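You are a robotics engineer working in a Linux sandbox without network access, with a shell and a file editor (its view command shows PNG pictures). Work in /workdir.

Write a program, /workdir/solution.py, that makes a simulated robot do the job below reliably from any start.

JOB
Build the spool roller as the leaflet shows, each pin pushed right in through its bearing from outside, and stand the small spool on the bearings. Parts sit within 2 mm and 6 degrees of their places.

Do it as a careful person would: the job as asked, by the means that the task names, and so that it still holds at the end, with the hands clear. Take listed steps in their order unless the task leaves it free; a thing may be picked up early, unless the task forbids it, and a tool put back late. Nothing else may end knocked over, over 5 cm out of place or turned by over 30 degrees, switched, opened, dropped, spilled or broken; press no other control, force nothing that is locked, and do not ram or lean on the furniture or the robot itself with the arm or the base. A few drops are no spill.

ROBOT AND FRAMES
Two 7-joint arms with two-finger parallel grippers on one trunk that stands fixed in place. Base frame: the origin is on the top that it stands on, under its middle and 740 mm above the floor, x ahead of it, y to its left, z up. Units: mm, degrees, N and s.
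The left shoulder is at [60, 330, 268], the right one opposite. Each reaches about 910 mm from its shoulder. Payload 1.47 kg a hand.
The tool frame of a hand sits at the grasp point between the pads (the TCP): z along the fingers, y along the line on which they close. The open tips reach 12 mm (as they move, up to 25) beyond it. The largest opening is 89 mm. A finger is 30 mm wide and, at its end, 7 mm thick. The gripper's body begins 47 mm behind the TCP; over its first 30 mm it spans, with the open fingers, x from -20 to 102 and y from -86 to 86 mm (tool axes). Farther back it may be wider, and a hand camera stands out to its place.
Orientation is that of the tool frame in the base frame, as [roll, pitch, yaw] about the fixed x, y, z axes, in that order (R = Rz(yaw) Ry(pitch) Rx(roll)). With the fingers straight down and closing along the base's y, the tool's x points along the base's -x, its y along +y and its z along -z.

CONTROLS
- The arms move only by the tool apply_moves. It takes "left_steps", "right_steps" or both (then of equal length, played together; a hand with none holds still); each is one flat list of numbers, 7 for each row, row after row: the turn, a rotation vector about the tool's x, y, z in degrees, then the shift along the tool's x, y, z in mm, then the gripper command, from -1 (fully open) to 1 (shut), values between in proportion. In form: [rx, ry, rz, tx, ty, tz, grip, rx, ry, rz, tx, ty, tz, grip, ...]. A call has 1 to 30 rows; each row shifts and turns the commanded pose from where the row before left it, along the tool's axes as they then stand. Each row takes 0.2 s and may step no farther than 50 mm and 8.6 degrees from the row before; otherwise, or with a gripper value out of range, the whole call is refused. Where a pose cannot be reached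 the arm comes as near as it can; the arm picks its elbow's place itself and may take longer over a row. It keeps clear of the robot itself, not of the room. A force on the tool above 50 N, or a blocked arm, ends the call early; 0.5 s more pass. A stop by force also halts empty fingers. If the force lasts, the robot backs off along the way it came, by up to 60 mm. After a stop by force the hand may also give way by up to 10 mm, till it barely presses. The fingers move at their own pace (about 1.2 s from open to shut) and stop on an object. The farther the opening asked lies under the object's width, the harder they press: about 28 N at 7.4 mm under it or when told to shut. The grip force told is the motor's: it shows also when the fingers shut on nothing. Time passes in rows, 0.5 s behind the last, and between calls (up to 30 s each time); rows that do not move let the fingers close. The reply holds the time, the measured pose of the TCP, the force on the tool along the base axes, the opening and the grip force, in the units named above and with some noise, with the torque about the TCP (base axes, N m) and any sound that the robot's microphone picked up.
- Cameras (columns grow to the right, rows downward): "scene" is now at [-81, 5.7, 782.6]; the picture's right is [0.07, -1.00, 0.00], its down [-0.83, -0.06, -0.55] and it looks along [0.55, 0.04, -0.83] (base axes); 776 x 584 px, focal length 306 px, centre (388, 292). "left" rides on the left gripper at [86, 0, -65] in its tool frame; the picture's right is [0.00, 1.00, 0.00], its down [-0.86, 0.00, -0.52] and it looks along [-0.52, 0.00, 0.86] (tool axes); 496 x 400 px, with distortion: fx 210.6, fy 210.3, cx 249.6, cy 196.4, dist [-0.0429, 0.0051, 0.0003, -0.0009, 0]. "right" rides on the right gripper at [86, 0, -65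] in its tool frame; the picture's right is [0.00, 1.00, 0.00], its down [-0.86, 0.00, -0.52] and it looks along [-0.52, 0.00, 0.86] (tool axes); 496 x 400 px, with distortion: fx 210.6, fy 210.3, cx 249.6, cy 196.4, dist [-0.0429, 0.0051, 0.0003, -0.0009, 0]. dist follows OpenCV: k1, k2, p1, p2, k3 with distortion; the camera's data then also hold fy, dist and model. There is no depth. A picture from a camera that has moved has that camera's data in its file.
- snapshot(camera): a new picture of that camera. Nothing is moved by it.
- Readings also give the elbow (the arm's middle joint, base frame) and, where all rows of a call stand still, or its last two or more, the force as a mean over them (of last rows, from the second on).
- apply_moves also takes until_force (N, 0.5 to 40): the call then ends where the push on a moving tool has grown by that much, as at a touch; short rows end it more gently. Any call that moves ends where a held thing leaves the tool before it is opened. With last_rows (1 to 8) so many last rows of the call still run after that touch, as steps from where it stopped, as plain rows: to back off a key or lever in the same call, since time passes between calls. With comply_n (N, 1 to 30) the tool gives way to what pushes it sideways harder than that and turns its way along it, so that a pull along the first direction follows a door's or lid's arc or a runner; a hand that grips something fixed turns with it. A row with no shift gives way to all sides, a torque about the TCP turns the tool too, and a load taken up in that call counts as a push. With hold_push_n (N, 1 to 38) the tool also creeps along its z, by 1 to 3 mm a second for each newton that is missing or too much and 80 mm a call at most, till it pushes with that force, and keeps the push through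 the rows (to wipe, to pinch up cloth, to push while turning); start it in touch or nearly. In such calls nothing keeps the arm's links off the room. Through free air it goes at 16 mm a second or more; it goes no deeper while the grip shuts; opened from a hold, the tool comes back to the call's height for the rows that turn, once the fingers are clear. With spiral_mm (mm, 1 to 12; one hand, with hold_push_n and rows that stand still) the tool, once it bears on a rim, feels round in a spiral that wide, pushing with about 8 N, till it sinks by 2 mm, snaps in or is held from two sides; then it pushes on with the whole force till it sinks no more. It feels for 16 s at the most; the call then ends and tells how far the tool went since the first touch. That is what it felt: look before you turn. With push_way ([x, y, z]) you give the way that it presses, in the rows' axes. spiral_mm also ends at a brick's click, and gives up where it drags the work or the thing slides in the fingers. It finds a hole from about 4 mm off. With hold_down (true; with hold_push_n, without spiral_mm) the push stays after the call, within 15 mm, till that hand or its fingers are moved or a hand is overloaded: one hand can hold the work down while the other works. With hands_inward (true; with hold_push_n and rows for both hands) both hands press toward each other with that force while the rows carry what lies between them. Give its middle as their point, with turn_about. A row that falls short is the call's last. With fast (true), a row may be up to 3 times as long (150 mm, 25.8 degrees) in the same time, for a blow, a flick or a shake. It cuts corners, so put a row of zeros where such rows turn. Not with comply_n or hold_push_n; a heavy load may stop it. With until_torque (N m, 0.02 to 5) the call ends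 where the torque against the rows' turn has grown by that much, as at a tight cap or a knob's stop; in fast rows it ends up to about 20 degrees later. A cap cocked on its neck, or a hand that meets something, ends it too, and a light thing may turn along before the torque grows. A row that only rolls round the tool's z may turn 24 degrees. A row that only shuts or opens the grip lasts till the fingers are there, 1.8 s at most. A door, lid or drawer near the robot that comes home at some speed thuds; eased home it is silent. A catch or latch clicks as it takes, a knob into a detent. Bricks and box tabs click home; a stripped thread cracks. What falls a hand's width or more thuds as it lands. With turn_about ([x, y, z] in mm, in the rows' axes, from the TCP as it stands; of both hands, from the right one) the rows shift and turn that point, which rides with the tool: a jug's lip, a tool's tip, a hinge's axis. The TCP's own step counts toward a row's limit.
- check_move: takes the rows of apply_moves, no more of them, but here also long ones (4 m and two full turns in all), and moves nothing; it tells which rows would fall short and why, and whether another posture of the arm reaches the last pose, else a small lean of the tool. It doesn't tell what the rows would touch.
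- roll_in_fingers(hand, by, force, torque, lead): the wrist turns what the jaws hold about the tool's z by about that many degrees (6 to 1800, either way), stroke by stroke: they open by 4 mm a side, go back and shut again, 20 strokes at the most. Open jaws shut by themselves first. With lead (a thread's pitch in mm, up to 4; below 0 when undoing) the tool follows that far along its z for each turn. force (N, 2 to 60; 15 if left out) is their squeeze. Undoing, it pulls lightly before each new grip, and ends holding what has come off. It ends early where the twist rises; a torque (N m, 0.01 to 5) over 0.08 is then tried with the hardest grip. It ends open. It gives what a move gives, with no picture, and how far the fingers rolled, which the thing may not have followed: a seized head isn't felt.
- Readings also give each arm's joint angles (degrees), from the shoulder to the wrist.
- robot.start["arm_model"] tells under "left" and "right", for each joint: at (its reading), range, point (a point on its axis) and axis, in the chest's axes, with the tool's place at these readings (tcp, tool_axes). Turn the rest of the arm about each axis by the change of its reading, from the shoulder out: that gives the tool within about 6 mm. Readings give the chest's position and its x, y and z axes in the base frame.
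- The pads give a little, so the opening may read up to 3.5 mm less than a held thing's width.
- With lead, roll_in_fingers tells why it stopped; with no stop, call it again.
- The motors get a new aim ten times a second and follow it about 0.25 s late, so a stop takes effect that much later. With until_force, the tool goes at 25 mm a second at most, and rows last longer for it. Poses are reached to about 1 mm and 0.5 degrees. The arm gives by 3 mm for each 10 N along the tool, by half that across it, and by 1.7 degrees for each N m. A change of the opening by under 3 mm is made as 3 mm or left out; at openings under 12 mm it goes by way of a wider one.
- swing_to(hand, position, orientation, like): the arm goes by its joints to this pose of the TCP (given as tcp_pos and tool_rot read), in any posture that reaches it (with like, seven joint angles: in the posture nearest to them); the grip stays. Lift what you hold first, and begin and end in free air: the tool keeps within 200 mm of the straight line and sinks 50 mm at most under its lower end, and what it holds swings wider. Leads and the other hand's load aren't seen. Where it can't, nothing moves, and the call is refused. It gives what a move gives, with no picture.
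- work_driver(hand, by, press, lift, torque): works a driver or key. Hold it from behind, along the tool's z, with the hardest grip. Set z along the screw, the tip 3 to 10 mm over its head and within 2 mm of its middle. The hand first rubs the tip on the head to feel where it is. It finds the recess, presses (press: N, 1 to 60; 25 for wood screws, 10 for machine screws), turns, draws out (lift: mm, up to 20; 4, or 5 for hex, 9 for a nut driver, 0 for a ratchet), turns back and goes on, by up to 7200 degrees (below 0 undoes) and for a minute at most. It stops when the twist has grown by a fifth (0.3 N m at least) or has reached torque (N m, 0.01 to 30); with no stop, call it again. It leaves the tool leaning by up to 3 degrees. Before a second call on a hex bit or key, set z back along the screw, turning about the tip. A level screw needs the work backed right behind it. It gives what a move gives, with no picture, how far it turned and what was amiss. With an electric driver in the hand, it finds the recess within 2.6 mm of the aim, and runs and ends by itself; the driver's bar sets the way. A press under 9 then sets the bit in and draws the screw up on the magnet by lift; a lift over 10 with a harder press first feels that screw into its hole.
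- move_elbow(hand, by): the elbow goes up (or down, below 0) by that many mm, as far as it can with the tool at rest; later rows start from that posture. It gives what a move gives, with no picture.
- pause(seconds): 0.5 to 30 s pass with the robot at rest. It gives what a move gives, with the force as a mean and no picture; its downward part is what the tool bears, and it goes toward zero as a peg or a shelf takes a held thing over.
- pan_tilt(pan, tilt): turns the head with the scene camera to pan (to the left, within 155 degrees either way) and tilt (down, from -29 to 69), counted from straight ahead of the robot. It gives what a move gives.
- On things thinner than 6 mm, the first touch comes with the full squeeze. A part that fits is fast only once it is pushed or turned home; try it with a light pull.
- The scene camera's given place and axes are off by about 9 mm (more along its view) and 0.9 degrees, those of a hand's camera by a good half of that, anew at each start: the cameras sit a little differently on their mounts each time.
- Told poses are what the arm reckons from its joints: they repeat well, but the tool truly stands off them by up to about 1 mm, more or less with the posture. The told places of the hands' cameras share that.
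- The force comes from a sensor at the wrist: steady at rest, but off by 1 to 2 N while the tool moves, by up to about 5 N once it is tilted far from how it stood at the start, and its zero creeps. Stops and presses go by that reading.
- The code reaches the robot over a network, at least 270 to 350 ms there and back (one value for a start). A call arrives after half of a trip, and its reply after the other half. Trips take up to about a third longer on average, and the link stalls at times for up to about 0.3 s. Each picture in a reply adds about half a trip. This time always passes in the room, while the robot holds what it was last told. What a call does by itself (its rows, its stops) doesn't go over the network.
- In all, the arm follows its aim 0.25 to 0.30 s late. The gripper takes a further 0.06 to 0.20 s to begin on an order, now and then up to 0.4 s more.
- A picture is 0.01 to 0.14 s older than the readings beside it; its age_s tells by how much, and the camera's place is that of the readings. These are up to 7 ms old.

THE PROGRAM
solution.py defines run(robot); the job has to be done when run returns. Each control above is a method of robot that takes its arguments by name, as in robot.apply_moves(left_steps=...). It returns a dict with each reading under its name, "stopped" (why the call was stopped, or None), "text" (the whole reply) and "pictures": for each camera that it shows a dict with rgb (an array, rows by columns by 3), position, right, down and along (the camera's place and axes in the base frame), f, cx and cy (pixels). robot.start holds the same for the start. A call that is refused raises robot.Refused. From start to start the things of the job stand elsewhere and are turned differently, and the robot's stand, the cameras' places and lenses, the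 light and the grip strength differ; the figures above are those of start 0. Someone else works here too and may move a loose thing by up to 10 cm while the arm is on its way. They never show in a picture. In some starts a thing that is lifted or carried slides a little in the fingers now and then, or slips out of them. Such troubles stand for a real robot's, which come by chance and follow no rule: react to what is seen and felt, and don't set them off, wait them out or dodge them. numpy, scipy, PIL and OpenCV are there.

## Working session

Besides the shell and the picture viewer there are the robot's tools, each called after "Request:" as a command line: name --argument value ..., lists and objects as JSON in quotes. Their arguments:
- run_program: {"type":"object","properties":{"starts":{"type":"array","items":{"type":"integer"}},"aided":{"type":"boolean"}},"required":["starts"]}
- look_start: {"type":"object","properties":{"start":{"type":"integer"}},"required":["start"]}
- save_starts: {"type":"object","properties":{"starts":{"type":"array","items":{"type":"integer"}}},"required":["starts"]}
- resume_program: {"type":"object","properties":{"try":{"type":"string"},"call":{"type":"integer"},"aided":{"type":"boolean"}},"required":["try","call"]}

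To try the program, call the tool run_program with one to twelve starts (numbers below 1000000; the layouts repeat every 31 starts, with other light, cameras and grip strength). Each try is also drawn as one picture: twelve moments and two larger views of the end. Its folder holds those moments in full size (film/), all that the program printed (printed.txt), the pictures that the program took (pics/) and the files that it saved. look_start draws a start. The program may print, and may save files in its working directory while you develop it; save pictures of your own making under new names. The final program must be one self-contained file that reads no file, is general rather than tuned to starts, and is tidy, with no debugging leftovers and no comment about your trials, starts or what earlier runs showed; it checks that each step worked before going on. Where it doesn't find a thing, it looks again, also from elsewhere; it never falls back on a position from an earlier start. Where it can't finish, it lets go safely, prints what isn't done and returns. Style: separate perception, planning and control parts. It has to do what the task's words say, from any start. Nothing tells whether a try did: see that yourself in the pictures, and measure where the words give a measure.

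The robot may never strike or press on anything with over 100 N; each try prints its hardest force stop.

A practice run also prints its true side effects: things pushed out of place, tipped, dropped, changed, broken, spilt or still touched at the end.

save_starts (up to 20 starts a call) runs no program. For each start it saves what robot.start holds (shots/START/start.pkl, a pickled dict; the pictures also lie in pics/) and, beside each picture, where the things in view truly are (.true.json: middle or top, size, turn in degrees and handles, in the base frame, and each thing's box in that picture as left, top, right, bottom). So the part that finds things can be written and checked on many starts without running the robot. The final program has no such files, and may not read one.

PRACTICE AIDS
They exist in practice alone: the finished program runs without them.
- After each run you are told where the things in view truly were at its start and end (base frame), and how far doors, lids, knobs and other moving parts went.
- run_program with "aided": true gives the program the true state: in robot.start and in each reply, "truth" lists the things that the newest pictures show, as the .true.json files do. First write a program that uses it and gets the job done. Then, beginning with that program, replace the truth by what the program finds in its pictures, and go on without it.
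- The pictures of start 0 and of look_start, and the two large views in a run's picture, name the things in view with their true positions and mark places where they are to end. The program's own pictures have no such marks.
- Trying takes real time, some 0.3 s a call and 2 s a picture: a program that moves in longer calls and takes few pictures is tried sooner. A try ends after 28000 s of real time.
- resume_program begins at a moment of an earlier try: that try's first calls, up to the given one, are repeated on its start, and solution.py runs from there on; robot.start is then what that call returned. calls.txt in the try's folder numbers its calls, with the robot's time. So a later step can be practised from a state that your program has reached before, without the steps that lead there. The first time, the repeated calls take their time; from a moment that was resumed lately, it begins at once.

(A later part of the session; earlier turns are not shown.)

```bash
cd /workdir && cat src/e_plan.py src/f_control.py
```

```text
# ======================================================================================
# Planning: postures and routes
# ======================================================================================

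ELBOWS = np.array([0, 45, -45, 90, -90, 150, -150])
AMPLE_ROOM = 30.0


class Block:
    """An obstacle: a box, or a drum about its y axis."""

    def __init__(self, pose, half, drum=False):
        self.inverse, self.half, self.drum = inv(pose), np.array(half, float), drum

    def distance(self, points):
        x, y, z = np.moveaxis(abs(moved(self.inverse, points)), -1, 0)
        local = np.stack([np.hypot(x, z), y, 0 * z] if self.drum else [x, y, z], -1)
        return norm(np.maximum(local - self.half, 0), axis=-1)


class Balls:
    """An obstacle made of balls: the other arm."""

    def __init__(self, centres, radii):
        self.centres, self.radii = centres, radii

    def distance(self, points):
        return (norm(points[..., None, :] - self.centres, axis=-1) - self.radii).min(-1)


def column(x, y, radius, height):
    return Block(shift(x, y) @ turn('x', 90), (radius, height, 0), drum=True)


def is_spool(load):
    return load is not None and load[0] is SPOOL


def hand_balls(opening, load=None):
    """Balls (x, y, z, radius) that wrap a hand and its load, in its tool frame."""
    fingers = [(0, side * (opening / 2 + out), z, radius) for side in (-1, 1)
               for out, z, radius in ((3, 8, 17), (10, -20, 21))]
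    links = [(0, side * (opening / 4 + 40), -55, 25) for side in (-1, 1)]
    body = [(0, -18, -85, 38), (0, 18, -85, 38), (0, 0, -120, 45), (0, 0, -160, 45), (0, 0, -205, 48),
            (0, 0, -247, 52)]
    camera = [(80, 0, -70, 32), (50, 0, -105, 32)]
    held = [] if load is None else [(*load[1][:3, 3], SPOOL_RADIUS + 3 if is_spool(load) else SHAFT_LENGTH)]
    return np.array(fingers + links + body + camera + held, float)


class Chain:
    """An arm's kinematics; all methods work on many postures at once."""

    def __init__(self, start, side):
        model = start['arm_model'][side]
        chest = frame(start['chest position'], np.array(start['chest axes']).T)
        self.outward = 1 if side == 'left' else -1
        self.zero, self.limits = np.array(model['at']), np.array(model['range'])
        self.points, self.axes = moved(chest, model['point']), unit(np.array(model['axis']) @ chest[:3, :3].T)
        self.tool = chest @ frame(model['tcp'], Rotation.from_matrix(np.array(model['tool_axes']).T).as_matrix())
        self.pedestal = column(*self.points[0, :2], 63, self.points[0, 2] + 30)

    def forward(self, joints):
        """The tool's poses, and each joint's point and axis."""
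        angles, link, points, axes = np.radians(joints - self.zero), np.eye(4)[None], [], []
        for point, axis, angle in zip(self.points, self.axes, angles.T[:, :, None, None]):
            cross, step = np.cross(np.eye(3), axis), np.tile(np.eye(4), (len(joints), 1, 1))
            step[:, :3, :3] += np.sin(angle) * cross + (1 - np.cos(angle)) * (cross @ cross)
            step[:, :3, 3] = point - step[:, :3, :3] @ point
            link = link @ step
            points.append(link[:, :3, :3] @ point + link[:, :3, 3])
            axes.append(link[:, :3, :3] @ axis)
        return link @ self.tool, np.stack(points, 1), np.stack(axes, 1)

    def solve(self, goals, joints, elbows=None):
        """Postures for the goals near the given ones, nan for none; elbows sets how far out the elbow stands."""
        joints, lever = np.array(joints, float), 200.0
        outward = unit(np.cross((0, 0, self.outward), goals[:, :3, 3] - self.points[0]))
        for _ in range(18):
            tool, points, axes = self.forward(joints)
            spin = np.cross(tool[:, :3, :3], goals[:, :3, :3], axis=1).sum(2) / 2
            error = np.c_[goals[:, :3, 3] - tool[:, :3, 3], lever * spin]
            slopes = np.dstack([np.cross(axes, tool[:, None, :3, 3] - points), lever * axes])
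            if elbows is not None:
                sideways = (np.cross(axes, points[:, 3:4] - points) * outward[:, None]).sum(2) * (np.arange(7) < 3)
                error = np.c_[error, elbows - ((points[:, 3] - points[:, 0]) * outward).sum(1)]
                slopes = np.dstack([slopes, sideways])
            step = np.linalg.solve(slopes @ slopes.swapaxes(1, 2) + 50 * np.eye(7), slopes @ error[..., None])[..., 0]
            joints += np.degrees(step * np.minimum(1, 0.35 / (abs(step).max(1, keepdims=True) + 1e-9)))
        return np.where(norm(error[:, :6], axis=1, keepdims=True) < 1, joints, np.nan)

    def postures(self, goals, elbows):
        """Elbow-up postures for the goals."""
        way = goals[:, :3, 3] - self.points[0]
        azimuth = np.degrees(np.arctan2(way[:, 1], way[:, 0]))
        roll = np.degrees(np.arctan2(goals[:, 1, 0], goals[:, 0, 0])) - azimuth
        seeds, swivels = np.tile([0.0, 0, 0, 120, 0, 60, 0], (len(goals), 1)), 50 * np.tanh(elbows / 60)
        seeds[:, 0], seeds[:, 1] = -self.outward * azimuth - swivels, 10 + abs(elbows) / 5
        seeds[:, 2], seeds[:, 6] = swivels, self.outward * roll
        return wrap(self.solve(goals, seeds, elbows) - self.limits.mean(1)) + self.limits.mean(1)

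    def balls(self, joints, hand):
        """Centres and radii of the balls that wrap the arm; those of the hand come first."""
        tool, points, axes = self.forward(joints)
        shoulder, elbow, wrist = points[:, 0], points[:, 3], points[:, 5]
        upward, inward = unit(points[:, 2] - shoulder), -self.outward * axes[:, 1]
        upper = ((0, 77, 62), (50, 80, 61), (100, 70, 60), (150, 35, 58), (200, 0, 55))
        limb = [(shoulder + along * upward + aside * inward, radius) for along, aside, radius in upper]
        limb += [(elbow + share * (wrist - elbow), 70 - 15 * share) for share in np.linspace(0, 1, 5)]
        centres = hand[:, :3] @ tool[:, :3, :3].swapaxes(1, 2) + tool[:, None, :3, 3]
        return (np.concatenate([centres, np.stack([centre for centre, _ in limb], 1)], 1),
                np.r_[hand[:, 3], [radius for _, radius in limb]])

    def room(self, joints, hand, blocks, leaving=False):
        """How far postures keep from obstacles, the arm's own pedestal and the joints' limits.

        When leaving the first posture, a part of the limb that comes no nearer than it is there has room enough."""
        centres, radii = self.balls(joints, hand)
        gaps = np.array([block.distance(centres) - radii for block in blocks])
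        if leaving:
            limb = gaps[..., len(hand):]
            limb[limb > limb[:, :1] - 2] = AMPLE_ROOM
        own = (self.pedestal.distance(centres) - radii)[:, :len(hand)].min(1)
        limits = 2.5 * np.minimum(joints - self.limits[:, 0], self.limits[:, 1] - joints).min(1)
        return np.nan_to_num(np.min([gaps.min((0, 2)), own, limits], 0), nan=-1000)

    def rate(self, paths, hand, blocks):
        """For each path of tool poses and each place of the elbow: the merit, and the postures along it."""
        goals, elbows = np.repeat(paths, len(ELBOWS), 0).swapaxes(0, 1), np.tile(ELBOWS, len(paths))
        postures = [self.postures(goals[0], elbows)]
        for goal in goals[1:]:
            postures.append(self.solve(goal, postures[-1]))
        room = np.min([self.room(joints, hand, blocks) for joints in postures], 0)
        merits = np.minimum(room, AMPLE_ROOM) - abs(elbows) / 30 - np.nan_to_num(postures[0][:, 2] / 45) ** 2
        return merits.reshape(len(paths), -1), np.stack(postures, 1).reshape(len(paths), len(ELBOWS), -1, 7)

    def routes(self, start, end, hand, blocks):
        """Ways from one posture to another: straight up, over by the joints, straight down.

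        Gives (lift at the start, lift at the end, joints above the end), the best first."""
        lifts = np.array([0, 40, 90, 150, 220, 300])
        above = [self.solve(np.array([shift(z=lift) @ self.forward(joints[None])[0][0] for lift in lifts]),
                            np.tile(joints, (len(lifts), 1))) for joints in (start, end)]
        ways = []
        for up, down in itertools.product(range(len(lifts)), repeat=2):
            room = self.room(np.linspace(above[0][up], above[1][down], 24), hand, blocks, leaving=True).min()
            ways.append((min(room, AMPLE_ROOM) - (lifts[up] + lifts[down]) / 60, room, up, down))
        return [(lifts[up], lifts[down], above[1][down]) for _, room, up, down in sorted(ways, reverse=True)
                if room > 0]


# ======================================================================================
# Planning: where the hands and the base go
# ======================================================================================

def corner_grip(lean):
    """A hand that leans about the line on which it closes, with the lower corner of its pads at the origin."""
    return turn('y', lean) @ FINGERS_DOWN @ shift(-np.sign(lean) * FINGER_HALF_WIDTH, 0, -PAD_REACH)


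# The tool's pose in the frame of the thing that it grips.
BASE_GRIP, BASE_GRIP_WIDTH = shift(z=42) @ FINGERS_DOWN, 62.0
BEARING_GRIP = shift(z=26.5) @ FINGERS_DOWN
PIN_GRIP = upright(-17, 0, 180, 19.4) @ FINGERS_DOWN
SPOOL_GRIP = shift(z=47) @ FINGERS_DOWN
# Across a bearing's rim with the corners of the pads: takes it when it lies flat, and still lets it into a fork.
RIM_GRIP = shift(0, -2.3, -1) @ turn('x', -90) @ turn('z', 90) @ corner_grip(-68)
FINGER_PLAYS = (8, 4)    # how much wider than a stray part the fingers open
SEARCH_OPENING = 60.0
# The edge of the shut finger tips that does the pressing, in the tool frame.
PRESS_EDGE = shift(-FINGER_HALF_WIDTH, 0, 24.7)
PRESS_LEAN, BACKING_LEAN = 15, 22
# At its work pose the base has its y side +1 toward the left arm and -1 toward the right one.
OWN_SIDE = {'left': 1, 'right': -1}
BASE_SWEEP = 84.0
MAST = column(-10, 0, 40, 800)


def both_ways(tool):
    return [tool, tool @ turn('z', 180)]


def view_pose(target, yaw, height):
    """A tool pose from which the hand's camera has a place on the table well in view."""
    return upright(*target[:2], yaw, height) @ shift(-30) @ FINGERS_DOWN


def slant_view(target, yaw):
    """A tool pose from which the hand's camera looks slantwise at a place on the table, from near by."""
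    return upright(*target[:2], yaw, 85) @ shift(20) @ FINGERS_DOWN


def press_pose(base, fork, distance, lean):
    """Shut fingers on a fork's axle line, that far outside its face, with the hand leaning outward."""
    edge = base @ pin_seat(fork) @ shift(-distance)
    return edge @ turn('z', 180) @ turn('y', lean) @ FINGERS_DOWN @ inv(PRESS_EDGE)


# A way to take a thing: its pose, the tool's pose in it, its width there, and whether it can be fitted like that.
Hold = namedtuple('Hold', 'place grip width fits cost', defaults=(True, 0.0))


def clearing_holds(place, stations, width):
    """Holds from above, with the pads' ends or corners, across those stations of a part whose y axis lies level."""
    grips = [(shift(x, 0, z) @ FINGERS_DOWN, abs(x) / 6 + 1.5 * z) for x in (0, 7, -7, 12, -12) for z in (0, 4)]
    grips = [(grip @ shift(z=-PAD_REACH), cost) for grip, cost in grips]
    grips += [(corner_grip(lean), 2) for lean in (20, -20, 40, -40)]
    levelled = [upright(*at[:2, 3], heading(at @ turn('z', 90)) - 90, at[2, 3] - 2.3)
                for at in stations if abs(at[2, 1]) < 0.2]
    return [Hold(place, inv(place) @ at @ grip, width, False, cost) for at in levelled for grip, cost in grips]


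def bearing_holds(pose):
    spun = [pose @ turn('y', spin) for spin in range(0, 360, 15)]
    grips = [(shift(x, 0, z) @ BEARING_GRIP, BEARING_WIDTH, abs(x) / 3 + z)
             for x, z in ((0, 0), (7, 0), (-7, 0), (0, 2.5))] + [(RIM_GRIP, 2 * BEARING_RADIUS, 3)]
    holds = [Hold(place, grip, width, True, cost)
             for at in spun for place in both_ways(at) for grip, width, cost in grips]
    return holds + clearing_holds(pose, [at @ turn('z', 90) for at in spun], 2 * BEARING_RADIUS)


def pin_holds(pose):
    holds = [Hold(pose, shift(x, 0, z) @ PIN_GRIP, HEAD_WIDTH, True, abs(x) / 2 + z)
             for x in (0, 6, -3) for z in (0, 2.5)]
    for x, width in (-HEAD_LENGTH / 2, HEAD_WIDTH), (8, SHAFT_WIDTH):
        holds += clearing_holds(pose, [pose @ shift(x) @ turn('x', roll) for roll in range(0, 360, 30)], width)
    return holds


def laid_down(tool, load):
    """The tool's pose that lays its load on the table at the origin, much as it lay; a steep pin is leaned over."""
    shape, held = load
    rise = np.degrees(np.arcsin((tool @ held)[2, 0])) if shape is PIN else 0.0
    if abs(rise) > 25:
        tool = max((tool @ turn('y', lean) for lean in (45, -45)),
                   key=lambda leaned: leaned[2, 0] * 0.01 - abs((leaned @ held)[2, 0]))
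    lowest = min(shape.lowest(tool @ held), finger_shape(HEAD_WIDTH).lowest(tool) - 0.5)
    return shift(*-(tool @ held)[:2, 3], -lowest) @ tool


class Planner:
    """Chooses postures and places that keep clear of what is on the bench."""

    def __init__(self, start, bench):
        self.chains, self.bench = {side: Chain(start, side) for side in OWN_SIDE}, bench

    def obstacles(self, spool=True):
        """The tall things; the spool is left out for the hand that takes it."""
        bench, blocks = self.bench, [MAST]
        if bench.leaflet is not None:
            blocks.append(Block(bench.leaflet @ shift(0, -20.4, 132) @ turn('x', 60.8), (210, 151, 3)))
        if bench.spool is not None and spool:
            blocks.append(Block(bench.spool, (SPOOL_RADIUS, SPOOL_WIDTH / 2, 0), drum=True))
        return blocks

    def rate(self, side, paths, opening, load=None, among=None):
        """Merits and postures for each path and each place of the elbow."""
        blocks = self.obstacles(not is_spool(load)) if among is None else among
        return self.chains[side].rate(paths, hand_balls(opening, load), blocks)

    def best_side(self, paths, opening, sides=('right', 'left')):
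        """The arm that suits any of these paths best, the first one preferred, and its merit."""
        merits = [self.rate(side, paths, opening)[0].max() for side in sides]
        best = int(np.argmax(merits - 12 * np.arange(len(sides))))
        return sides[best], merits[best]

    def body(self, side, postures, opening, load):
        """An arm in all these postures, as an obstacle."""
        centres, radii = self.chains[side].balls(postures, hand_balls(opening, load))
        return Balls(centres.reshape(-1, 3), np.tile(radii, len(postures)))

    def room(self, side, joints, opening, load, block):
        return self.chains[side].room(joints[None], hand_balls(opening, load), [block])[0]

    def routes(self, side, start, end, opening, load, other_arm):
        """Ways over the low things and round the tall ones and the other arm."""
        blocks = self.obstacles(not is_spool(load)) + [Block(np.eye(4), (2000, 2000, TAB_TOP)), other_arm]
        return self.chains[side].routes(start, end, hand_balls(opening, load), blocks)
< truncated lines 281-311 >
...              *((wall.distance(centres) - body[:, 3]).min() for wall in walls))
            misses = sum(apart(tool, other) < 5 and norm(rotation_vector(inv(tool) @ other)) < 20 for other in fumbled)
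            if room > 0.3:
                rated.append((4 * room + 20 * (hold.fits and room > 1.2) - hold.cost - lean / 15 - 15 * misses, hold))
        return rated

    def pick_hold(self, holds, bonuses, fumbled):
        """The arm, the hold and the opening that suit a stray part best, or None; each arm has its bonus."""
        choices = []
        for play in FINGER_PLAYS:
            rated = self.rate_holds(holds, play, fumbled)
            paths = [[shift(z=height) @ hold.place @ hold.grip for height in (50, 0)] for _, hold in rated]
            for side, bonus in bonuses.items() if rated else ():
                choices += [(score + min(merit, 12) + bonus + 2 * play, side, hold, hold.width + play)
                            for (score, hold), merit in zip(rated, self.rate(side, paths, 30)[0].max(1)) if merit > 0]
        best = max(choices, key=lambda choice: choice[0], default=None)
        LOG('holds', len(choices), *((best[0], best[1], best[2].grip, *best[2][2:], best[3]) if best else ()))
        return best and best[1:]

    def lookouts(self, near):
        """Places from which to search the table, those near a given one first."""
        grid = np.array([(x, y, 0.0) for x in range(150, 800, 150) for y in range(-600, 601, 150)])
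        grid = grid[self.bench.inside_table(grid) > 0]
        return [near, near, *sorted(grid, key=lambda place: norm((place - near)[:2]))]

    def places_to_lay(self, tool, load):
        """Tool poses that lay a part taken at this pose where it has room and can be taken anew, the best first."""
        grid = np.array([(x, y, 0.0) for x in range(200, 720, 30) for y in range(-450, 451, 30)])
        from_base, from_old = norm(grid - self.bench.base[:3, 3], axis=1), norm(grid - tool[:3, 3], axis=1)
        scores = np.minimum(np.min([self.free_floor(grid), from_base - BASE_SWEEP - 20, from_old], 0), 70)
        scores -= from_base / 20
        spots = list(itertools.product(np.argsort(-scores)[:30], range(0, 360, 45)))
        places, laid = [upright(*grid[k, :2], yaw) for k, yaw in spots], laid_down(tool, load)
        if load[0] is PIN:
            anew, arms = upright(0, 0, heading(laid @ load[1]), HEAD_WIDTH / 2) @ PIN_GRIP, np.min
        else:
            anew, arms = shift(z=BEARING_WIDTH / 2) @ turn('x', 90) @ RIM_GRIP, np.max
        reach = arms([self.rate(side, [[place @ anew] for place in places], 30)[0].max(1) for side in OWN_SIDE], 0)
        order = np.argsort(-scores[[k for k, _ in spots]] - np.clip(reach, -40, 15))
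        return [places[k] @ laid for k in order[:15]]

    def pick_pin(self, pins, needed):
        """The arm and the pin's index that go best together; arms whose side needs a pin come first."""
        paths = [[shift(z=height) @ pin @ PIN_GRIP for height in (65, 0)] for pin in pins.values()]
        merits = {side: self.rate(side, paths, 30)[0].max(1) for side in OWN_SIDE}
        choices = [(min(merits[side][k], 15) + 10 * (side in needed) + 2 * (side == 'right')
                    - np.clip(merits[other][k], 0, 15) / 10, side, index)
                   for side, other in itertools.permutations(OWN_SIDE) for k, index in enumerate(pins)]
        return max(choices)[1:]

    def free_floor(self, places):
        """How far places on the table lie from the trays, the leaflet's foot and the table's edge."""
        bench = self.bench
        flats = ((bench.leaflet, (210, 97, 200)), (bench.tray, (130, 100, 200)), (bench.spool_tray, (100, 80, 200)))
        gaps = [Block(pose, half).distance(places) for pose, half in flats if pose is not None]
        return np.min(gaps + [bench.inside_table(places)], 0)

    def rate_work_poses(self, bases):
        """How much room both hands have to set and press the pins, and the base to be turned round."""
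        merits = [self.free_floor(np.array(bases)[:, :3, 3]) - BASE_SWEEP + 10]
        for side, y in OWN_SIDE.items():
            for x in (-1, 1):
                paths = [[base @ pin_seat((x, y)) @ shift(-32) @ PIN_GRIP, press_pose(base, (x, y), 28, PRESS_LEAN)]
                         for base in bases]
                merits.append(self.rate(side, paths, 15)[0].max(1))
        return np.min(merits, 0)

    def work_pose(self, base):
        """The nearest good place to build the roller, with the pins' axes running from arm to arm."""
        steps = [(x, y) for x, y in itertools.product(range(-60, 61, 30), range(-75, 76, 25)) if np.hypot(x, y) < 80]
        poses = [upright(base[0, 3] + x, base[1, 3] + y, yaw) for x, y in steps for yaw in range(-45, 46, 15)]
        merits = self.rate_work_poses(poses)
        costs = np.array([apart(pose, base) / 12 + abs(heading(pose)) / 10 for pose in poses])
        best = int(np.argmax(merits - costs))
        return poses[best], merits[best]

    def park_poses(self, side, shunned=()):
        """Places high up where a hand leaves the base and the scene camera's view free, and what to keep from."""
        places = [(x, OWN_SIDE[side] * y, z) for z in (340, 420) for y in (380, 300, 460) for x in (440, 540)]
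        poses, blocks = [upright(x, y, 0, z) @ FINGERS_DOWN for x, y, z in places], [*self.obstacles(), *shunned]
        if self.bench.base is not None:
            blocks.append(column(*self.bench.base[:2, 3], 150, 480))
        merits = self.rate(side, [[pose] for pose in poses], FULL_OPENING, among=blocks)[0].max(1)
        return [pose for pose, merit in zip(poses, merits) if merit > merits.max() - 8], blocks


# ======================================================================================
# Control
# ======================================================================================

MOST_GIVE = 1.3    # mm for each N; a hand farther off its aim than this explains has been given a new aim


class Setback(Exception):
    """A step went wrong in a way that another try may mend."""


class Refusal(Setback):
    """The robot turned a call down; nothing moved."""


class NoWay(Setback):
    """An arm can't get to where it is wanted."""


class Stuck(Exception):
    """The job can't be finished."""


class Link:
    """The robot's controls, and its latest readings."""

    def __init__(self, robot):
        self.robot, self.reply = robot, robot.start

    def call(self, control, **arguments):
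        """Works a control; gives why it was stopped, or None."""
        try:
            self.reply = getattr(self.robot, control)(**arguments)
        except self.robot.Refused as refusal:
            raise Refusal(f'{control} was refused: {refusal}') from None
        return self.reply['stopped']

    def snapshot(self, camera):
        self.call('pause', seconds=0.5)
        return self.robot.snapshot(camera=camera)['pictures'][camera]


class Arm:
    """One arm with its gripper and camera; it moves to poses given in the base frame."""

    def __init__(self, link, side):
        self.link, self.side = link, side
        self.aim, self.grip = self.pose, self.grip_for(self.opening)
        self.mount = None
        self.load = None        # the held thing's shape, and its pose in the tool frame
        self.taken_at = None    # the tool's pose where it last took a thing
        self.makeshift = False  # whether that thing has to be put down and taken anew before it can be fitted

    def reading(self, name):
        return np.array(self.link.reply[f'{self.side}_{name}'], float)

    @property
    def pose(self):
        turned = Rotation.from_euler('xyz', self.reading('tool_rot'), degrees=True)
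        return frame(self.reading('tcp_pos'), turned.as_matrix())

    @property
    def joints(self):
        return self.reading('joint angles')

    @property
    def opening(self):
        return float(self.reading('opening'))

    @property
    def lost_load(self):
        return self.load is not None and self.opening < 3

    def check_load(self):
        if self.lost_load:
            raise Setback(f'the {self.side} hand has lost what it held')

    @staticmethod
    def grip_for(opening):
        return float(np.interp(opening, (0, 14.8, 21.9, 44.9, 66.8, 88.7), (1, 0.66, 0.5, 0, -0.5, -1)))

    def rows(self, goal, count):
        """The flat list of rows that leads straight from the aim to a pose."""
        way, swing = goal[:3, 3] - self.aim[:3, 3], rotation_vector(inv(self.aim) @ goal)
        stations = [shift(*way * share) @ self.aim @ twist(np.r_[0, 0, 0, swing * share])
                    for share in np.linspace(0, 1, count + 1)]
        return [float(value) for a, b in zip(stations, stations[1:])
                for value in (*swing / count, *(inv(a) @ b)[:3, 3], self.grip)]

    def move(self, goal, step=30.0, until_force=None):
        """Goes straight to a pose, a step each row; tells whether it got there without a touch."""
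        start, way = self.aim, goal[:3, 3] - self.aim[:3, 3]
        count = int(np.clip(np.ceil(max(norm(way) / step, norm(rotation_vector(inv(start) @ goal)) / 7)), 1, 30))
        options = {} if until_force is None else {'until_force': until_force}
        stopped = self.link.call('apply_moves', **{f'{self.side}_steps': self.rows(goal, count)}, **options)
        self.aim = goal
        if stopped and until_force and 'on the row' in stopped:
            self.aim = shift(*way * ((self.pose - goal)[:3, 3] @ way) / max(way @ way, 1e-9)) @ goal
        elif stopped or apart(self.pose, goal) > 5 + (until_force or 0):
            self.aim = self.pose
            raise Setback(f'the {self.side} hand did not get there: {stopped or "out of reach"}')
        self.check_load()
        return not stopped

    def steer(self, goal, **options):
        """A move that makes up for how far the tool now stands off its aim."""
        return self.move(goal @ inv(self.pose) @ self.aim, **options)

    def lift(self, height, **options):
        return self.move(shift(z=height) @ self.aim, **options)

    def swing(self, goal, joints):
        """Goes by the joints to a pose, in the posture nearest to the given one."""
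        angles = Rotation.from_matrix(goal[:3, :3]).as_euler('xyz', degrees=True)
        stopped = self.link.call('swing_to', hand=self.side, position=goal[:3, 3].tolist(),
                                 orientation=angles.tolist(), like=joints.tolist())
        self.aim = goal
        if stopped or apart(self.pose, goal) > 5:
            self.aim = self.pose
            raise Setback(f'the {self.side} arm did not swing through: {stopped or "out of reach"}')
        self.check_load()

    def set_opening(self, opening):
        if self.mount is None and opening < 80 < self.opening:
            self.look()
        if abs(self.grip_for(opening) - self.grip) > 1e-3:
            self.grip = self.grip_for(opening)
            self.link.call('apply_moves', **{f'{self.side}_steps': self.rows(self.aim, 1)})

    def release(self, opening):
        self.load, self.makeshift = None, False
        self.set_opening(opening)

    def look(self):
        """A picture from the hand's camera; the first that shows the fingers well also fixes its mount."""
        data = self.link.snapshot(self.side)
        if self.mount is None and self.load is None:
            self.mount = camera_mount(Picture(data, self.pose, self.opening, CAMERA_MOUNT))
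        return Picture(data, self.pose, self.opening, CAMERA_MOUNT if self.mount is None else self.mount, self.load)


def move_together(goals, count):
    """Moves both arms at once and lets them settle so that the forces read true; tells whether they got there."""
    steps = {}
    for arm, goal in goals.items():
        steps[f'{arm.side}_steps'] = arm.rows(goal, count) + 2 * ([0.0] * 6 + [arm.grip])
        arm.aim = goal
    stopped = arm.link.call('apply_moves', **steps)
    for arm in goals:
        if stopped or apart(arm.pose, arm.aim) > 4 + MOST_GIVE * norm(arm.reading('ft_force')):
            arm.aim = arm.pose
    return not stopped


class Pilot:
    """Takes the arms through free air, in the postures and by the routes that the planner finds."""

    def __init__(self, link, planner):
        self.planner = planner
        self.arms = {side: Arm(link, side) for side in OWN_SIDE}
        self.parked = set()

    def other(self, arm):
        return self.arms['left' if arm.side == 'right' else 'right']

    def busy_first(self):
        """Both sides, that of an arm at work first."""
        return sorted(('right', 'left'), key=lambda side: self.arms[side] in self.parked)

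    def travel(self, arm, goal, joints):
        """Goes to a pose in a given posture; tells whether there was a way."""
        other = self.other(arm)
        routes = self.planner.routes(arm.side, arm.joints, joints, arm.opening, arm.load,
                                     self.planner.body(other.side, other.joints[None], other.opening, other.load))
        LOG('route', arm.side, goal, joints, np.array(routes[0][:2]) if routes else None)
        for up, down, above in routes[:1]:
            self.parked.discard(arm)
            if up:
                arm.lift(up)
            try:
                arm.swing(shift(z=down) @ goal, above)
            except Refusal:
                return False
            if down:
                arm.move(goal)
        return bool(routes)

    def go(self, arm, paths, opening, among=None):
        """Goes to the start of the path that suits the arm best, the earlier ones preferred; gives its index."""
        merits, postures = self.planner.rate(arm.side, paths, opening, arm.load, among)
        costs = abs(postures[:, :, 0] - arm.joints)[..., :3].max(2) / 60 + np.arange(len(paths))[:, None]
        for index in np.argsort(np.nan_to_num(costs) - merits, axis=None)[:5]:
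            path, elbow = np.unravel_index(index, merits.shape)
            if merits[path, elbow] > -3:
                self.make_way(self.other(arm), self.planner.body(arm.side, postures[path, elbow], opening, arm.load))
                if self.travel(arm, paths[path][0], postures[path, elbow, 0]):
                    return int(path)
        raise NoWay(f'the {arm.side} arm finds no way to where it is needed')

    def make_way(self, arm, body):
        """Parks a parked arm anew where the other one would come too near it."""
        if arm in self.parked and self.planner.room(arm.side, arm.joints, arm.opening, arm.load, body) < 20:
            self.parked.discard(arm)
            self.park(arm, [body])

    def park(self, arm, shunned=()):
        if arm not in self.parked:
            poses, blocks = self.planner.park_poses(arm.side, shunned)
            self.go(arm, [[pose] for pose in poses], FULL_OPENING, blocks)
            self.parked.add(arm)

    def alone(self, arm):
        """Gets the other arm out of this one's way."""
        self.park(self.other(arm))
        return arm
```

```bash
cd /workdir && cat src/g_job.py; cat dev/dbg.py; cat dev/mk.sh dev/sl.sh
```

```text
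# ======================================================================================
# The job
# ======================================================================================

PIN_HOME = 1.2          # a pin that stands out less than this is right in
FORCE_LIMIT = 50.0      # the force at which the robot stops itself


class Job:
    """Looks at the roller, does the first step that is still open, and looks again."""

    def __init__(self, robot):
        self.link, self.bench = Link(robot), Bench()
        self.planner = Planner(robot.start, self.bench)
        self.pilot = Pilot(self.link, self.planner)
        self.arms = self.pilot.arms
        self.surveyed = self.corrected = self.built = self.done = False
        self.tries = Counter()
        self.fumbled = []    # tool poses at which a stray part was not caught

    def run(self):
        self.bench.survey(Picture(self.link.reply['pictures']['scene']), ['leaflet'])
        try:
            self.work()
        except Stuck as stuck:
            print(f'Not done: {stuck}. {len(self.empty_forks())} bearings, '
                  f'{len(FORKS) - len(self.bench.pins) + len(self.proud_pins())} pins and the spool are not in place.')
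        for arm in sorted(self.arms.values(), key=lambda hand: hand.load is None):
            self.clear_hand(arm)

    def work(self):
        shaken = False
        while not self.done:
            try:
                if shaken:
                    self.recover()
                shaken = False
                self.allow(50, 'the steps lead nowhere')
                self.next_step()
            except Setback as setback:
                print(f'Setback: {setback}.')
                self.allow(20, 'too much went wrong')
                shaken = True

    def allow(self, most, reason):
        """Counts a try, and gives up for this reason after so many."""
        self.tries[reason] += 1
        if self.tries[reason] > most:
            raise Stuck(reason)

    def empty_forks(self):
        return [fork for fork in FORKS if fork not in self.bench.bearings]

    def proud_pins(self):
        return [fork for fork, standout in self.bench.pins.items() if standout > PIN_HOME]

    def next_step(self):
        if self.bench.missing():
            self.survey(self.bench.missing() if self.surveyed else list(self.bench.KINDS))
        if self.holder() and self.holder().makeshift:
            self.put_down(self.holder())
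        if self.built:
            return self.stand_spool()
        self.inspect()
        empty, proud = self.empty_forks(), self.proud_pins()
        if not empty and not proud and len(self.bench.pins) == len(FORKS):
            self.built = True
        elif self.set_base():
            pass
        elif empty:
            self.fit_bearing(empty[0])
        elif proud:
            self.press_again(proud[0])
        else:
            self.fit_next_pin()

    def recover(self):
        """Notes what has left the fingers, and brings low hands up out of the work."""
        self.link.call('pause', seconds=2)
        for arm in self.arms.values():
            if arm.lost_load:
                if is_spool(arm.load):
                    self.bench.spool = None
                self.bench.lost_at = arm.pose[:3, 3]
                arm.release(40)
            if arm.pose[2, 3] < 90:
                arm.lift(90 - arm.pose[2, 3], step=10)

    def clear_hand(self, arm):
        """Puts down what a hand still holds, and takes it well away from the work."""
        for _ in range(3):
            try:
                self.recover()
                if arm.load is not None:
                    self.put_down(arm)
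                return self.pilot.park(arm)
            except Setback as setback:
                print(f'Setback: {setback}.')

    # Looking --------------------------------------------------------------------------

    def survey(self, names):
        """Finds the named things with the scene camera, the arms out of its view."""
        for arm in self.arms.values():
            self.pilot.park(arm)
        for name in names:
            setattr(self.bench, name, None)
        for pan, tilt in (0, 55), (20, 50), (-20, 50), (0, 40):
            self.link.call('pan_tilt', pan=pan, tilt=tilt)
            self.bench.survey(Picture(self.link.snapshot('scene')), self.bench.missing())
            if not self.bench.missing():
                self.surveyed = True
                return
        raise Stuck(f'the {" and the ".join(self.bench.missing())} could not be found')

    def inspect(self):
        """Looks down on the base, and reads off which parts are in."""
        bench = self.bench
        arm = self.pilot.alone(self.holder() or self.arms['right'])
        for _ in range(4):
            thought = bench.base
            self.pilot.go(arm, [[view_pose(thought[:2, 3], heading(thought) + way, 115)] for way in (0, 180)],
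                          arm.opening)
            picture = arm.look()
            surprise = bench.see_base(picture)
            if surprise is None:
                self.survey(['base'])
                continue
            if not self.corrected and apart(bench.base, thought) < 35:
                bench.correct((bench.base - thought)[:2, 3])
            self.corrected = True
            if surprise < 20:
                return bench.see_forks(picture)
        raise Setback('the base is not seen well')

    def check_base(self, arm, allowance):
        """Measures the base from where the hand is; gives the picture."""
        picture = arm.look()
        surprise = self.bench.see_base(picture)
        if surprise is None or surprise > allowance:
            raise Setback('the base is not where it was')
        return picture

    def view_tray(self):
        """Looks at the whole tray from the pins' side, and reads off which parts are on it."""
        arm, bench = self.pilot.alone(self.arms['right']), self.bench
        for _ in range(3):
            thought = bench.tray
            self.pilot.go(arm, [[thought @ upright(0, -10, -90, 200) @ FINGERS_DOWN]], arm.opening)
            picture = arm.look()
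            tray = TRAY_KIND.locate(picture, thought, [(LEAFLET, bench.leaflet)])
            if tray is None:
                self.survey(['tray'])
                continue
            bench.tray = upright(*tray[:2, 3], heading(tray))
            if apart(tray, thought) < 30:
                return bench.see_stock(picture)
        raise Setback('the tray is not seen well')

    def look_from(self, choices):
        """One hand's pictures, one from each choice of tool poses to which it finds a way."""
        everywhere = [[pose] for poses in choices for pose in poses]
        side, merit = self.planner.best_side(everywhere, SEARCH_OPENING, self.pilot.busy_first())
        pictures = []
        for poses in choices if merit > 0 else ():
            arm = self.pilot.alone(self.arms[side])
            arm.set_opening(SEARCH_OPENING)
            with suppress(NoWay):
                self.pilot.go(arm, [[pose] for pose in poses], SEARCH_OPENING)
                pictures.append(arm.look())
        return pictures

    def find_stray(self, part):
        """Searches the table outward from where a part was lost, looking round the likeliest place after each view."""
        bench, suspects, cleared = self.bench, [], []
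        for count, lookout in enumerate(self.planner.lookouts(bench.tray[:3, 3] if bench.lost_at is None
                                                              else bench.lost_at)):
            yaw = 100 * (count + self.tries[f'a {part.name} is lost'])
            for picture in self.look_from([[view_pose(lookout, yaw + way, 150) for way in (0, 180, 90, -90)]]):
                suspects += bench.suspects(part, picture)
            suspects = [fit for fit in suspects if all(norm(fit[1] - place) > 12 for place in cleared)]
            LOG('suspects', np.array([[fit[0], *fit[1]] for fit in suspects]))
            if suspects:
                _, place = max(suspects, key=lambda fit: fit[0])
                pictures = self.look_from([[slant_view(place, yaw + third + aside) for aside in (0, 25, -25, 50, -50)]
                                           for third in (0, 120, 240)])
                state = part.measure(pictures, place, bench) if len(pictures) > 1 else None
                if state is not None:
                    bench.lost_at = state[:3]
                    return state
                cleared.append(place)
        self.allow(1, f'a {part.name} is lost')
        raise Setback(f'a {part.name} is not found')

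    # Gripping -------------------------------------------------------------------------

    def holder(self):
        return next((arm for arm in self.arms.values() if arm.load is not None), None)

    @staticmethod
    def grasp(arm, hold, name):
        """Comes down on a thing with open fingers and shuts them on it; gives its pose in the tool frame."""
        tool, wide = hold.place @ hold.grip, arm.opening
        if not arm.steer(tool, step=5, until_force=4):
            if apart(arm.pose, tool) > 3:
                raise Setback(f'the fingers met something on their way to the {name}')
            arm.move(shift(z=arm.pose[2, 3] - arm.aim[2, 3] + 0.7) @ arm.aim)
        arm.set_opening(0)
        LOG('grasp', inv(tool) @ arm.pose, arm.opening, arm.reading('ft_force'))
        if not hold.width - 3 < arm.opening < hold.width + 1.5:
            found = arm.opening
            arm.set_opening(wide)
            raise Setback(f'the fingers shut to {found:.0f} mm on the {name}')
        arm.taken_at, arm.makeshift, held = arm.pose, not hold.fits, inv(hold.grip)
        held[[0, 2], 3] = (inv(arm.pose) @ hold.place)[[0, 2], 3]
        return held

    def put_down(self, arm):
        """Puts the spool back where it was taken, or lays a small part on an open place of the table."""
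        goals, among = [arm.taken_at], None
        if not is_spool(arm.load):
            goals = self.planner.places_to_lay(arm.taken_at, arm.load)
            among = self.planner.obstacles() + [column(*self.bench.base[:2, 3], BASE_SWEEP, TAB_TOP)]
        paths = [[shift(z=60) @ goal, goal] for goal in goals]
        goal = goals[self.pilot.go(self.pilot.alone(arm), paths, arm.opening, among)]
        if arm.move(shift(z=14) @ goal, step=8, until_force=3):
            arm.steer(shift(z=0.3) @ goal, step=2.5, until_force=3)
        self.bench.lost_at = (goal @ arm.load[1])[:3, 3]
        arm.release(arm.opening + 12)
        arm.lift(60, step=15)

    def fetch_stray(self, part, holds, wanted):
        """Finds and takes a part that has left its place; one that lies awkwardly is first laid down elsewhere."""
        for _ in range(3):
            state = self.find_stray(part)
            bonuses = {side: 12 * (side in wanted) - 3 * k for k, side in enumerate(self.pilot.busy_first())}
            pick = self.planner.pick_hold(holds(part.pose(state)), bonuses, self.fumbled)
            if pick is None:
                self.allow(3, f'a {part.name} lies where the fingers cannot get at it')
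                raise Setback(f'the fingers have no room at the {part.name}')
            side, hold, opening = pick
            arm, tool = self.pilot.alone(self.arms[side]), hold.place @ hold.grip
            self.fumbled.append(tool)
            self.pilot.go(arm, [[shift(z=50) @ tool, tool]], opening)
            arm.set_opening(opening)
            arm.move(shift(z=22) @ tool, step=10, until_force=5)
            closer, support = part.refine([arm.look()], state, (1, 1, 0, 0, 0), [(BASE, self.bench.base)])
            LOG('closer', support, closer - state)
            if support > 0.5:
                hold = hold._replace(place=shift(*(closer - state)[:3]) @ hold.place)
            arm.load = part.shape, self.grasp(arm, hold, part.name)
            self.fumbled.pop()
            arm.lift(60, step=12)
            if hold.fits:
                return arm
            self.put_down(arm)
        raise Setback(f'the {part.name} cannot be taken so that it fits')

    @contextmanager
    def taking(self, part, index):
        """Counts a miss against a part's place on the tray unless the part is taken from it."""
        self.bench.misses[part, index] += 1
        self.bench.lost_at = self.bench.stock[part][index][:3, 3]
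        yield self.bench.stock[part][index]
        self.bench.misses[part, index] -= 1
        del self.bench.stock[part][index]

    # The base -------------------------------------------------------------------------

    def set_base(self):
        """Moves the base to where both hands can work on it, unless it is there; tells whether it did."""
        base = self.bench.base
        merit = self.planner.rate_work_poses([base])[0] if abs(heading(base)) < 50 else -np.inf
        if merit > AMPLE_ROOM / 2:
            return False
        goal, best = self.planner.work_pose(base)
        LOG('work pose', merit, best, goal)
        if merit > best - 8:
            return False
        self.move_base(goal, [wrap(heading(goal) - heading(base), 180)])
        return True

    def move_base(self, goal, twists):
        """Takes the base by its tabs, carries it to the goal's place and turns it there by one of the angles."""
        bench, ways = self.bench, list(itertools.product(twists, both_ways(BASE_GRIP)))

        def path(angle, grip):
            there = upright(*goal[:2, 3], heading(bench.base), bench.base[2, 3] + 2)
            return ([shift(z=55) @ bench.base @ grip, bench.base @ grip]
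                    + [there @ turn('z', angle * share) @ grip for share in np.linspace(0, 1, 5)])

        paths = [path(*way) for way in ways]
        free_first = sorted(('right', 'left'), key=lambda side: self.arms[side].load is not None)
        arm = self.pilot.alone(self.arms[self.planner.best_side(paths, 82, free_first)[0]])
        if arm.load is not None:
            self.put_down(arm)
        angle, grip = ways[self.pilot.go(arm, paths, 82)]
        arm.set_opening(82)
        self.check_base(arm, 10)
        above, _, *stations = path(angle, grip)
        arm.move(above)
        self.grasp(arm, Hold(bench.base, grip, BASE_GRIP_WIDTH), 'base')
        try:
            arm.lift(2)
            for station in stations[::2]:
                if not arm.move(station, step=10, until_force=8):
                    raise Setback('the base met something')
            arm.lift(-2)
        finally:
            bench.base = arm.pose @ inv(grip)
            arm.set_opening(82)
        arm.lift(55)

    # The bearings ---------------------------------------------------------------------

    def fetch_bearing(self):
        """Takes a bearing, a stray one first; gives the arm that holds it."""
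        self.view_tray()
        if len(self.bench.placed(BEARINGS)) < len(FORKS):
            return self.fetch_stray(BEARINGS, bearing_holds, OWN_SIDE)
        with self.taking(BEARINGS, min(self.bench.stock[BEARINGS])) as rough:
< truncated lines 324-340 >
...WIDTH else (0.5, 6)

        def over(height, aside=0.0):
            return bench.base @ seat @ shift(0, aside, height) @ grip

        seats = both_ways(bearing_seat(fork))[::-fork[0]]
        paths = [[shift(z=height) @ bench.base @ seat @ grip for height in (50, 5)] for seat in seats]
        seat = seats[self.pilot.go(arm, paths, arm.opening)]
        self.check_base(arm, 10)
        for aside in stride * np.array([0, 1, -1, 2, -2, 3, -3]):
            arm.steer(over(entry + 9), step=10, until_force=4)
            self.check_base(arm, 6)
            arm.steer(over(entry + 5, aside), step=2, until_force=4)
            arm.steer(over(entry + 1.5, aside), step=2, until_force=4)
            arm.steer(over(3, aside), step=2.5, until_force=3)
            LOG('bearing in', aside, inv(bench.base @ seat) @ arm.pose @ inv(grip))
            if arm.pose[2, 3] < over(entry - least_depth)[2, 3]:
                break
        else:
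            arm.makeshift = True
            raise Setback('the bearing does not go into its slot')
        arm.move(shift(z=arm.pose[2, 3] - arm.aim[2, 3] + 0.7) @ arm.aim)
        bench.lost_at = over(0)[:3, 3]
        arm.release(arm.opening + 7)
        arm.lift(40)

    # The pins -------------------------------------------------------------------------

    def fit_next_pin(self):
        """Has a hand fit a pin on its own side of the base, or turns the base round where none can."""
        bench = self.bench
        vacant = {side: [fork for fork in FORKS if fork[1] == OWN_SIDE[side] and fork not in bench.pins]
                  for side in OWN_SIDE}
        arm = self.holder() or self.fetch_pin([side for side in vacant if vacant[side]])
        if arm is None or not vacant[arm.side]:
            self.move_base(bench.base, (180, -180))
        else:
            self.fit_pin(arm, vacant[arm.side][0])

    def fetch_pin(self, wanted):
        """Takes a pin, a stray one first; gives the arm that holds it, or None where no wanted arm gets at one."""
        self.view_tray()
        if len(self.bench.placed(PINS)) < len(FORKS):
            return self.fetch_stray(PINS, pin_holds, wanted)
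        side, index = self.planner.pick_pin(self.bench.stock[PINS], wanted)
        if side not in wanted:
            return None
        arm = self.pilot.alone(self.arms[side])
        with self.taking(PINS, index) as rough:
            self.pilot.go(arm, [[shift(z=height) @ rough @ PIN_GRIP for height in (65, 0)]], 30)
            arm.set_opening(30)
            arm.move(shift(z=24) @ rough @ PIN_GRIP, step=10, until_force=5)
            pin = racked_pin(arm.look(), rough)
            if pin is None:
                raise Setback('the pin is not where it was')
            arm.load = PIN, self.grasp(arm, Hold(pin, PIN_GRIP, HEAD_WIDTH), 'pin')
        arm.lift(70, step=12)
        return arm

    def fit_pin(self, arm, fork):
        """Starts the held pin in its hole, takes the fingers behind its head and presses it home."""
        ready = self.bench.base @ pin_seat(fork) @ shift(-32) @ inv(arm.load[1])
        self.pilot.go(arm, [[shift(z=50) @ ready, ready]], 30)
        self.check_base(arm, 10)
        with self.backed(arm, fork) as standout:
            self.start_pin(arm, fork, standout)
            pin = arm.aim @ arm.load[1]
            self.bench.lost_at = pin[:3, 3]
            arm.release(26)
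            arm.move(pin @ shift(-19) @ PIN_GRIP, step=8)
            arm.set_opening(0)
            self.press_pin(arm, fork, standout, 13, 25)

    def press_again(self, fork):
        self.allow(8, 'a pin does not go right in')
        if self.holder():
            self.put_down(self.holder())
        arm = self.pilot.alone(self.arms['left' if fork[1] == OWN_SIDE['left'] else 'right'])
        to_go = self.bench.pins[fork]
        ready = press_pose(self.bench.base, fork, HEAD_LENGTH + to_go + 6, PRESS_LEAN)
        self.pilot.go(arm, [[shift(z=50) @ ready, ready]], arm.opening)
        arm.set_opening(0)
        self.check_base(arm, 10)
        with self.backed(arm, fork) as standout:
            if not arm.move(ready, step=8, until_force=4):
                raise Setback('the fingers met something behind the pin')
            self.press_pin(arm, fork, standout, to_go, 44)

    @contextmanager
    def backed(self, arm, fork):
        """Has the other hand back the base in line with a fork's pin; both hands draw back afterwards.

        Yields a function that tells, from both hands' poses, how far a point stands out of the fork."""
        bench, helper, opposite = self.bench, self.pilot.other(arm), (fork[0], -fork[1])
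        head = HEAD_LENGTH + max(bench.pins[opposite], 0) if opposite in bench.pins else 0
        ready, against = (press_pose(bench.base, opposite, head + gap, BACKING_LEAN) for gap in (6, -0.5))
        outward = bench.base[:3, 1] * fork[1]
        self.pilot.go(helper, [[shift(z=50) @ ready, ready]], helper.opening)
        helper.set_opening(0)
        if not helper.move(ready, step=8, until_force=4):
            raise Setback('the backing fingers met something')
        helper.steer(against, step=2)
        try:
            yield lambda point: (point - helper.pose @ PRESS_EDGE)[:3, 3] @ outward - 2 * FORK_FACE_Y - head
        finally:
            back = {arm: 30 if arm.load is not None and arm.pose[2, 3] < 70 else 7, helper: -7}
            move_together({hand: shift(*outward * way) @ hand.pose for hand, way in back.items()}, 8)
            move_together({hand: shift(z=55) @ hand.aim for hand in back}, 4)

    def start_pin(self, arm, fork, standout):
        """Feeds the pin through the outer cheek until it meets the tight fit in the bearing."""
        def at(to_go, aside=0.0, up=0.0):
            return self.bench.base @ pin_seat(fork) @ shift(-to_go, aside, up + 0.6) @ inv(arm.load[1])

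        if not arm.move(at(32), step=8, until_force=4):
            raise Setback('the pin met something beside the base')
        for aside, up in (0, 0), (0, 1.4), (0, -1.6), (1.5, 0), (-1.5, 0):
            arm.load = PIN, measure_held_pin(self.check_base(arm, 8), arm.load[1])
            arm.steer(at(28.5, aside, up), step=2)
            arm.steer(at(25.5, aside, up), step=2)
            arm.steer(at(4, aside, up), step=2.5, until_force=5)
            LOG('pin in', aside, up, standout(arm.pose @ arm.load[1]), inv(at(0)) @ arm.pose,
                self.bench.base[:3, :3].T @ arm.reading('ft_force'))
            if standout(arm.pose @ arm.load[1]) < 14:
                arm.move(shift(*(arm.pose - arm.aim)[:3, 3]) @ arm.aim @ shift(2))
                return
            arm.move(at(32), step=5)
        arm.makeshift = True
        raise Setback('the pin does not go into its hole')

    def press_pin(self, arm, fork, standout, to_go, least_force):
        """Both hands close in along the pin, each kept on its line, until it is home or the robot stops them."""
        base, helper, before = self.bench.base, self.pilot.other(arm), np.inf
        arm.move(press_pose(base, fork, HEAD_LENGTH + to_go + 4, PRESS_LEAN), step=5, until_force=6)
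        for _ in range(40):
            force = max(norm(hand.reading('ft_force')) for hand in (arm, helper))
            left_over = standout(arm.pose @ PRESS_EDGE) - HEAD_LENGTH
            LOG('press', force, left_over, *[(inv(base) @ hand.pose @ PRESS_EDGE)[:3, 3].round(1) for hand in (arm, helper)], *[(base[:3, :3].T @ hand.reading('ft_force')).round() for hand in (arm, helper)])
            if left_over < -6:
                raise Setback('the fingers are not on the pin')
            if force > least_force and before - 0.4 < left_over < -0.3:
                return
            before, stride, goals = left_over, np.clip(0.2 * (FORCE_LIMIT - force) - 0.3, 0.8, 3), {}
            for hand, side in (arm, fork[1]), (helper, -fork[1]):
                x, _, z = (inv(base) @ hand.pose @ PRESS_EDGE)[:3, 3]
                rise = 0.7 * (AXLE_Z - z) + 0.15 * hand.reading('ft_force')[2]
                goals[hand] = shift(*base[:3, :3] @ (0.5 * (fork[0] * FORK_X - x), -side * stride, rise)) @ hand.aim
            if not move_together(goals, 1):
                return

    # The spool ------------------------------------------------------------------------

    def fetch_spool(self):
        """Takes the spool by its flanges; gives the arm that holds it."""
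        bench, grips = self.bench, both_ways(SPOOL_GRIP)
        among = self.planner.obstacles(spool=False)
        arm = self.pilot.alone(self.arms['left'])
        for _ in range(4):
            thought = bench.spool
            paths = [[shift(z=height) @ thought @ grip for height in (100, 0)] for grip in grips]
            grip = grips[self.pilot.go(arm, paths, FULL_OPENING, among=among)]
            arm.set_opening(FULL_OPENING)
            spool = SPOOL_KIND.locate(arm.look(), thought, [(LEAFLET, bench.leaflet)])
            if spool is None:
                self.survey(['spool'])
                continue
            bench.spool = spool
            if apart(spool, thought) < 8 and abs(wrap(heading(spool) - heading(thought))) < 8:
                break
        else:
            raise Setback('the spool is not seen well')
        arm.move(shift(z=60) @ spool @ grip)
        arm.load = SPOOL, self.grasp(arm, Hold(spool, grip, SPOOL_WIDTH), 'spool')
        arm.lift(80, step=10)
        return arm

    def stand_spool(self):
        """Lowers the spool between the tabs onto the bearings, and checks how it stands."""
        arm, bench = self.holder() or self.fetch_spool(), self.bench
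        seat = shift(z=SPOOL_SEATED_Z)
        ways = [(aside, seat @ turn('z', angle)) for aside in (100, -100) for angle in (0, 180)]
        paths = [[bench.base @ shift(0, y, z) @ place @ SPOOL_GRIP for y, z in ((aside, 45), (0, 45), (0, 0))]
                 for aside, place in ways]
        aside, place = ways[self.pilot.go(arm, paths, arm.opening)]
        picture = self.check_base(arm, 25)
        held, support = fit_pose(picture, SPOOL, picture.tool @ arm.load[1], (3, 0.5, 3, 1, 0, 1), (8, 5, 3, 2, 1.5),
                                 picture.screens()[:1], 1.5)
        LOG('held spool', support, inv(picture.tool @ arm.load[1]) @ held)
        grip = shift(*-(inv(picture.tool) @ held)[:3, 3] * (1, -1, -1)) @ FINGERS_DOWN
        arm.move(bench.base @ shift(z=45) @ place @ grip, step=15)
        arm.steer(bench.base @ shift(z=22) @ place @ grip, step=5, until_force=3)
        arm.steer(bench.base @ shift(z=-5) @ place @ grip, step=2.5, until_force=3)
        LOG('spool down', inv(bench.base @ place @ grip) @ arm.pose, arm.reading('ft_force'))
        if (inv(bench.base @ place @ grip) @ arm.pose)[2, 3] < -4:
            raise Setback('the spool does not come down onto the bearings')
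        arm.release(70)
        bench.spool = bench.base @ place
        arm.lift(80, step=15)
        arm.move(bench.base @ shift(0, 0.7 * aside, 80) @ place @ grip)
        picture = arm.look()
        spool, support = fit_pose(picture, SPOOL, bench.spool, (3, 3, 3, 3, 0, 3), (8, 5, 3, 2, 1.5), spacing=1.5)
        bench.spool = spool
        LOG('spool', bench.see_base(picture), support, inv(bench.base @ place) @ spool)
        self.done = True


def run(robot):
    Job(robot).run()
import pickle as _pk,sys,linecache
np.set_printoptions(precision=2,suppress=True,linewidth=170)
_n=[0]
import builtins as _b
_logf=open('log.txt','w')
def print(*a):
    _b.print(*a,file=_logf,flush=True)
    if a and isinstance(a[0],str) and (a[0].startswith(('Setback','Not done','   stop','   heard'))): _b.print(f'[call {_c[0]}]',*[str(x)[:130] for x in a])
def _wrap_look():
    old=Picture.__init__
    def init(self,data,tool=None,opening=None,mount=None,load=None):
        old(self,data,tool,opening,mount,load)
        _n[0]+=1; self.n=_n[0]
        if mount is CAMERA_MOUNT and sys._getframe(1).f_lineno and 'camera_mount' in linecache.getline(sys._getframe(1).f_code.co_filename,sys._getframe(1).f_lineno): _n[0]-=1; return
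        if SAVE: _pk.dump(dict(data=data,tool=tool,opening=opening,mount=mount,load=None if load is None else ([k for k in ('PIN','SPOOL','BEARING') if globals()[k] is load[0]][0],load[1])),open(f'p{_n[0]:03d}.pkl','wb'))
    Picture.__init__=init
SAVE=True
_wrap_look()
def six(T): return np.r_[T[:3,3],rotation_vector(T)].round(2)
_TR=[None]
def truths(reply):
    T={}
    for t in reply.get('truth',[]): T.setdefault(t['name'],[]).append(t)
    return T

def LOG(*a):
    def f(x):
        if isinstance(x,np.ndarray): return str(six(x) if x.shape==(4,4) else x.round(2))
        if isinstance(x,(float,np.floating)): return f'{x:.2f}'
        if isinstance(x,Kind): return [k for k,v in globals().items() if v is x and k.endswith('KIND')][0]
        return str(x)
    print(f'   [p{_n[0]}]',*map(f,a))

def _trace():
    for name in ('inspect','move_base','fetch_bearing','fit_bearing','fetch_pin','fit_pin','press_again','fetch_spool','stand_spool','survey','recover','fetch_stray','put_down','find_stray'):
        def make(name,old):
            def f(self,*a,**k):
                print('==',name,[x for x in a if isinstance(x,(tuple,list))],'t',self.link.reply['time_s'],'call',_c[0]);return old(self,*a,**k)
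            return f
        if hasattr(Job,name): setattr(Job,name,make(name,getattr(Job,name)))
    oc,os_=Link.call,Link.snapshot
    def call(self,*a,**k):
        _c[0]+=1;r=oc(self,*a,**k)
        if r and 'on the row' not in r: print('   stop',_c[0],r)
        for l in self.reply['text'].split('\n'):
            if 'sound' in l.lower() or 'heard' in l: print('   heard',_c[0],l[:150])
        return r
    def snap(self,c):
        self.call('pause',seconds=0.5); full=self.robot.snapshot(camera=c); _c[0]+=1
        if 'truth' in full: _pk.dump(full['truth'],open(f't{_n[0]+1:03d}.pkl','wb')); _TR[0]=full['truth']
        return full['pictures'][c]
    Link.call,Link.snapshot=call,snap
_c=[0]
_trace()

def _truth_log():
    old=SmallPart.measure
    def measure(self,pictures,place,bench):
        r=old(self,pictures,place,bench)
        T=[t for t in (_TR[0] or []) if self.name in t['name'] and norm(np.array(t['centre'][:2])-place[:2])<30]
        print('      measured',None if r is None else r.round(1),'truth',[(t['centre'],t['yaw'],t['tilt']) for t in T])
        return r
    SmallPart.measure=measure
_truth_log()
_run=run
def run(robot):
    if 'scene' not in robot.start.get('pictures',{}):
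        robot.start['pictures']=robot.snapshot(camera='scene')['pictures']; _c[0]+=1
    _run(robot)
cd /workdir; cat src/[a-z]_*.py dev/dbg.py $1 > solution.py; python -c "import ast;ast.parse(open(\"solution.py\").read())"
grep -v "route\|KIND\|pocket\|racked\|teal in\|press \|standout\|suspects\|^ \[\|^== inspect\|^== recover\|^== fetch\|^== find\|mount\|closer\|leaflet\| base 0\| tray 0\|\] spool 0... \[\|held pin 0.\(0\|1\|2\). \[[ -]*0. *0. *-\?[01]" runs/$1/log.txt | sed 's/  */ /g; s/stray \([0-9.]* [0-9.]*\).*/stray \1/' | cut -c1-150
```

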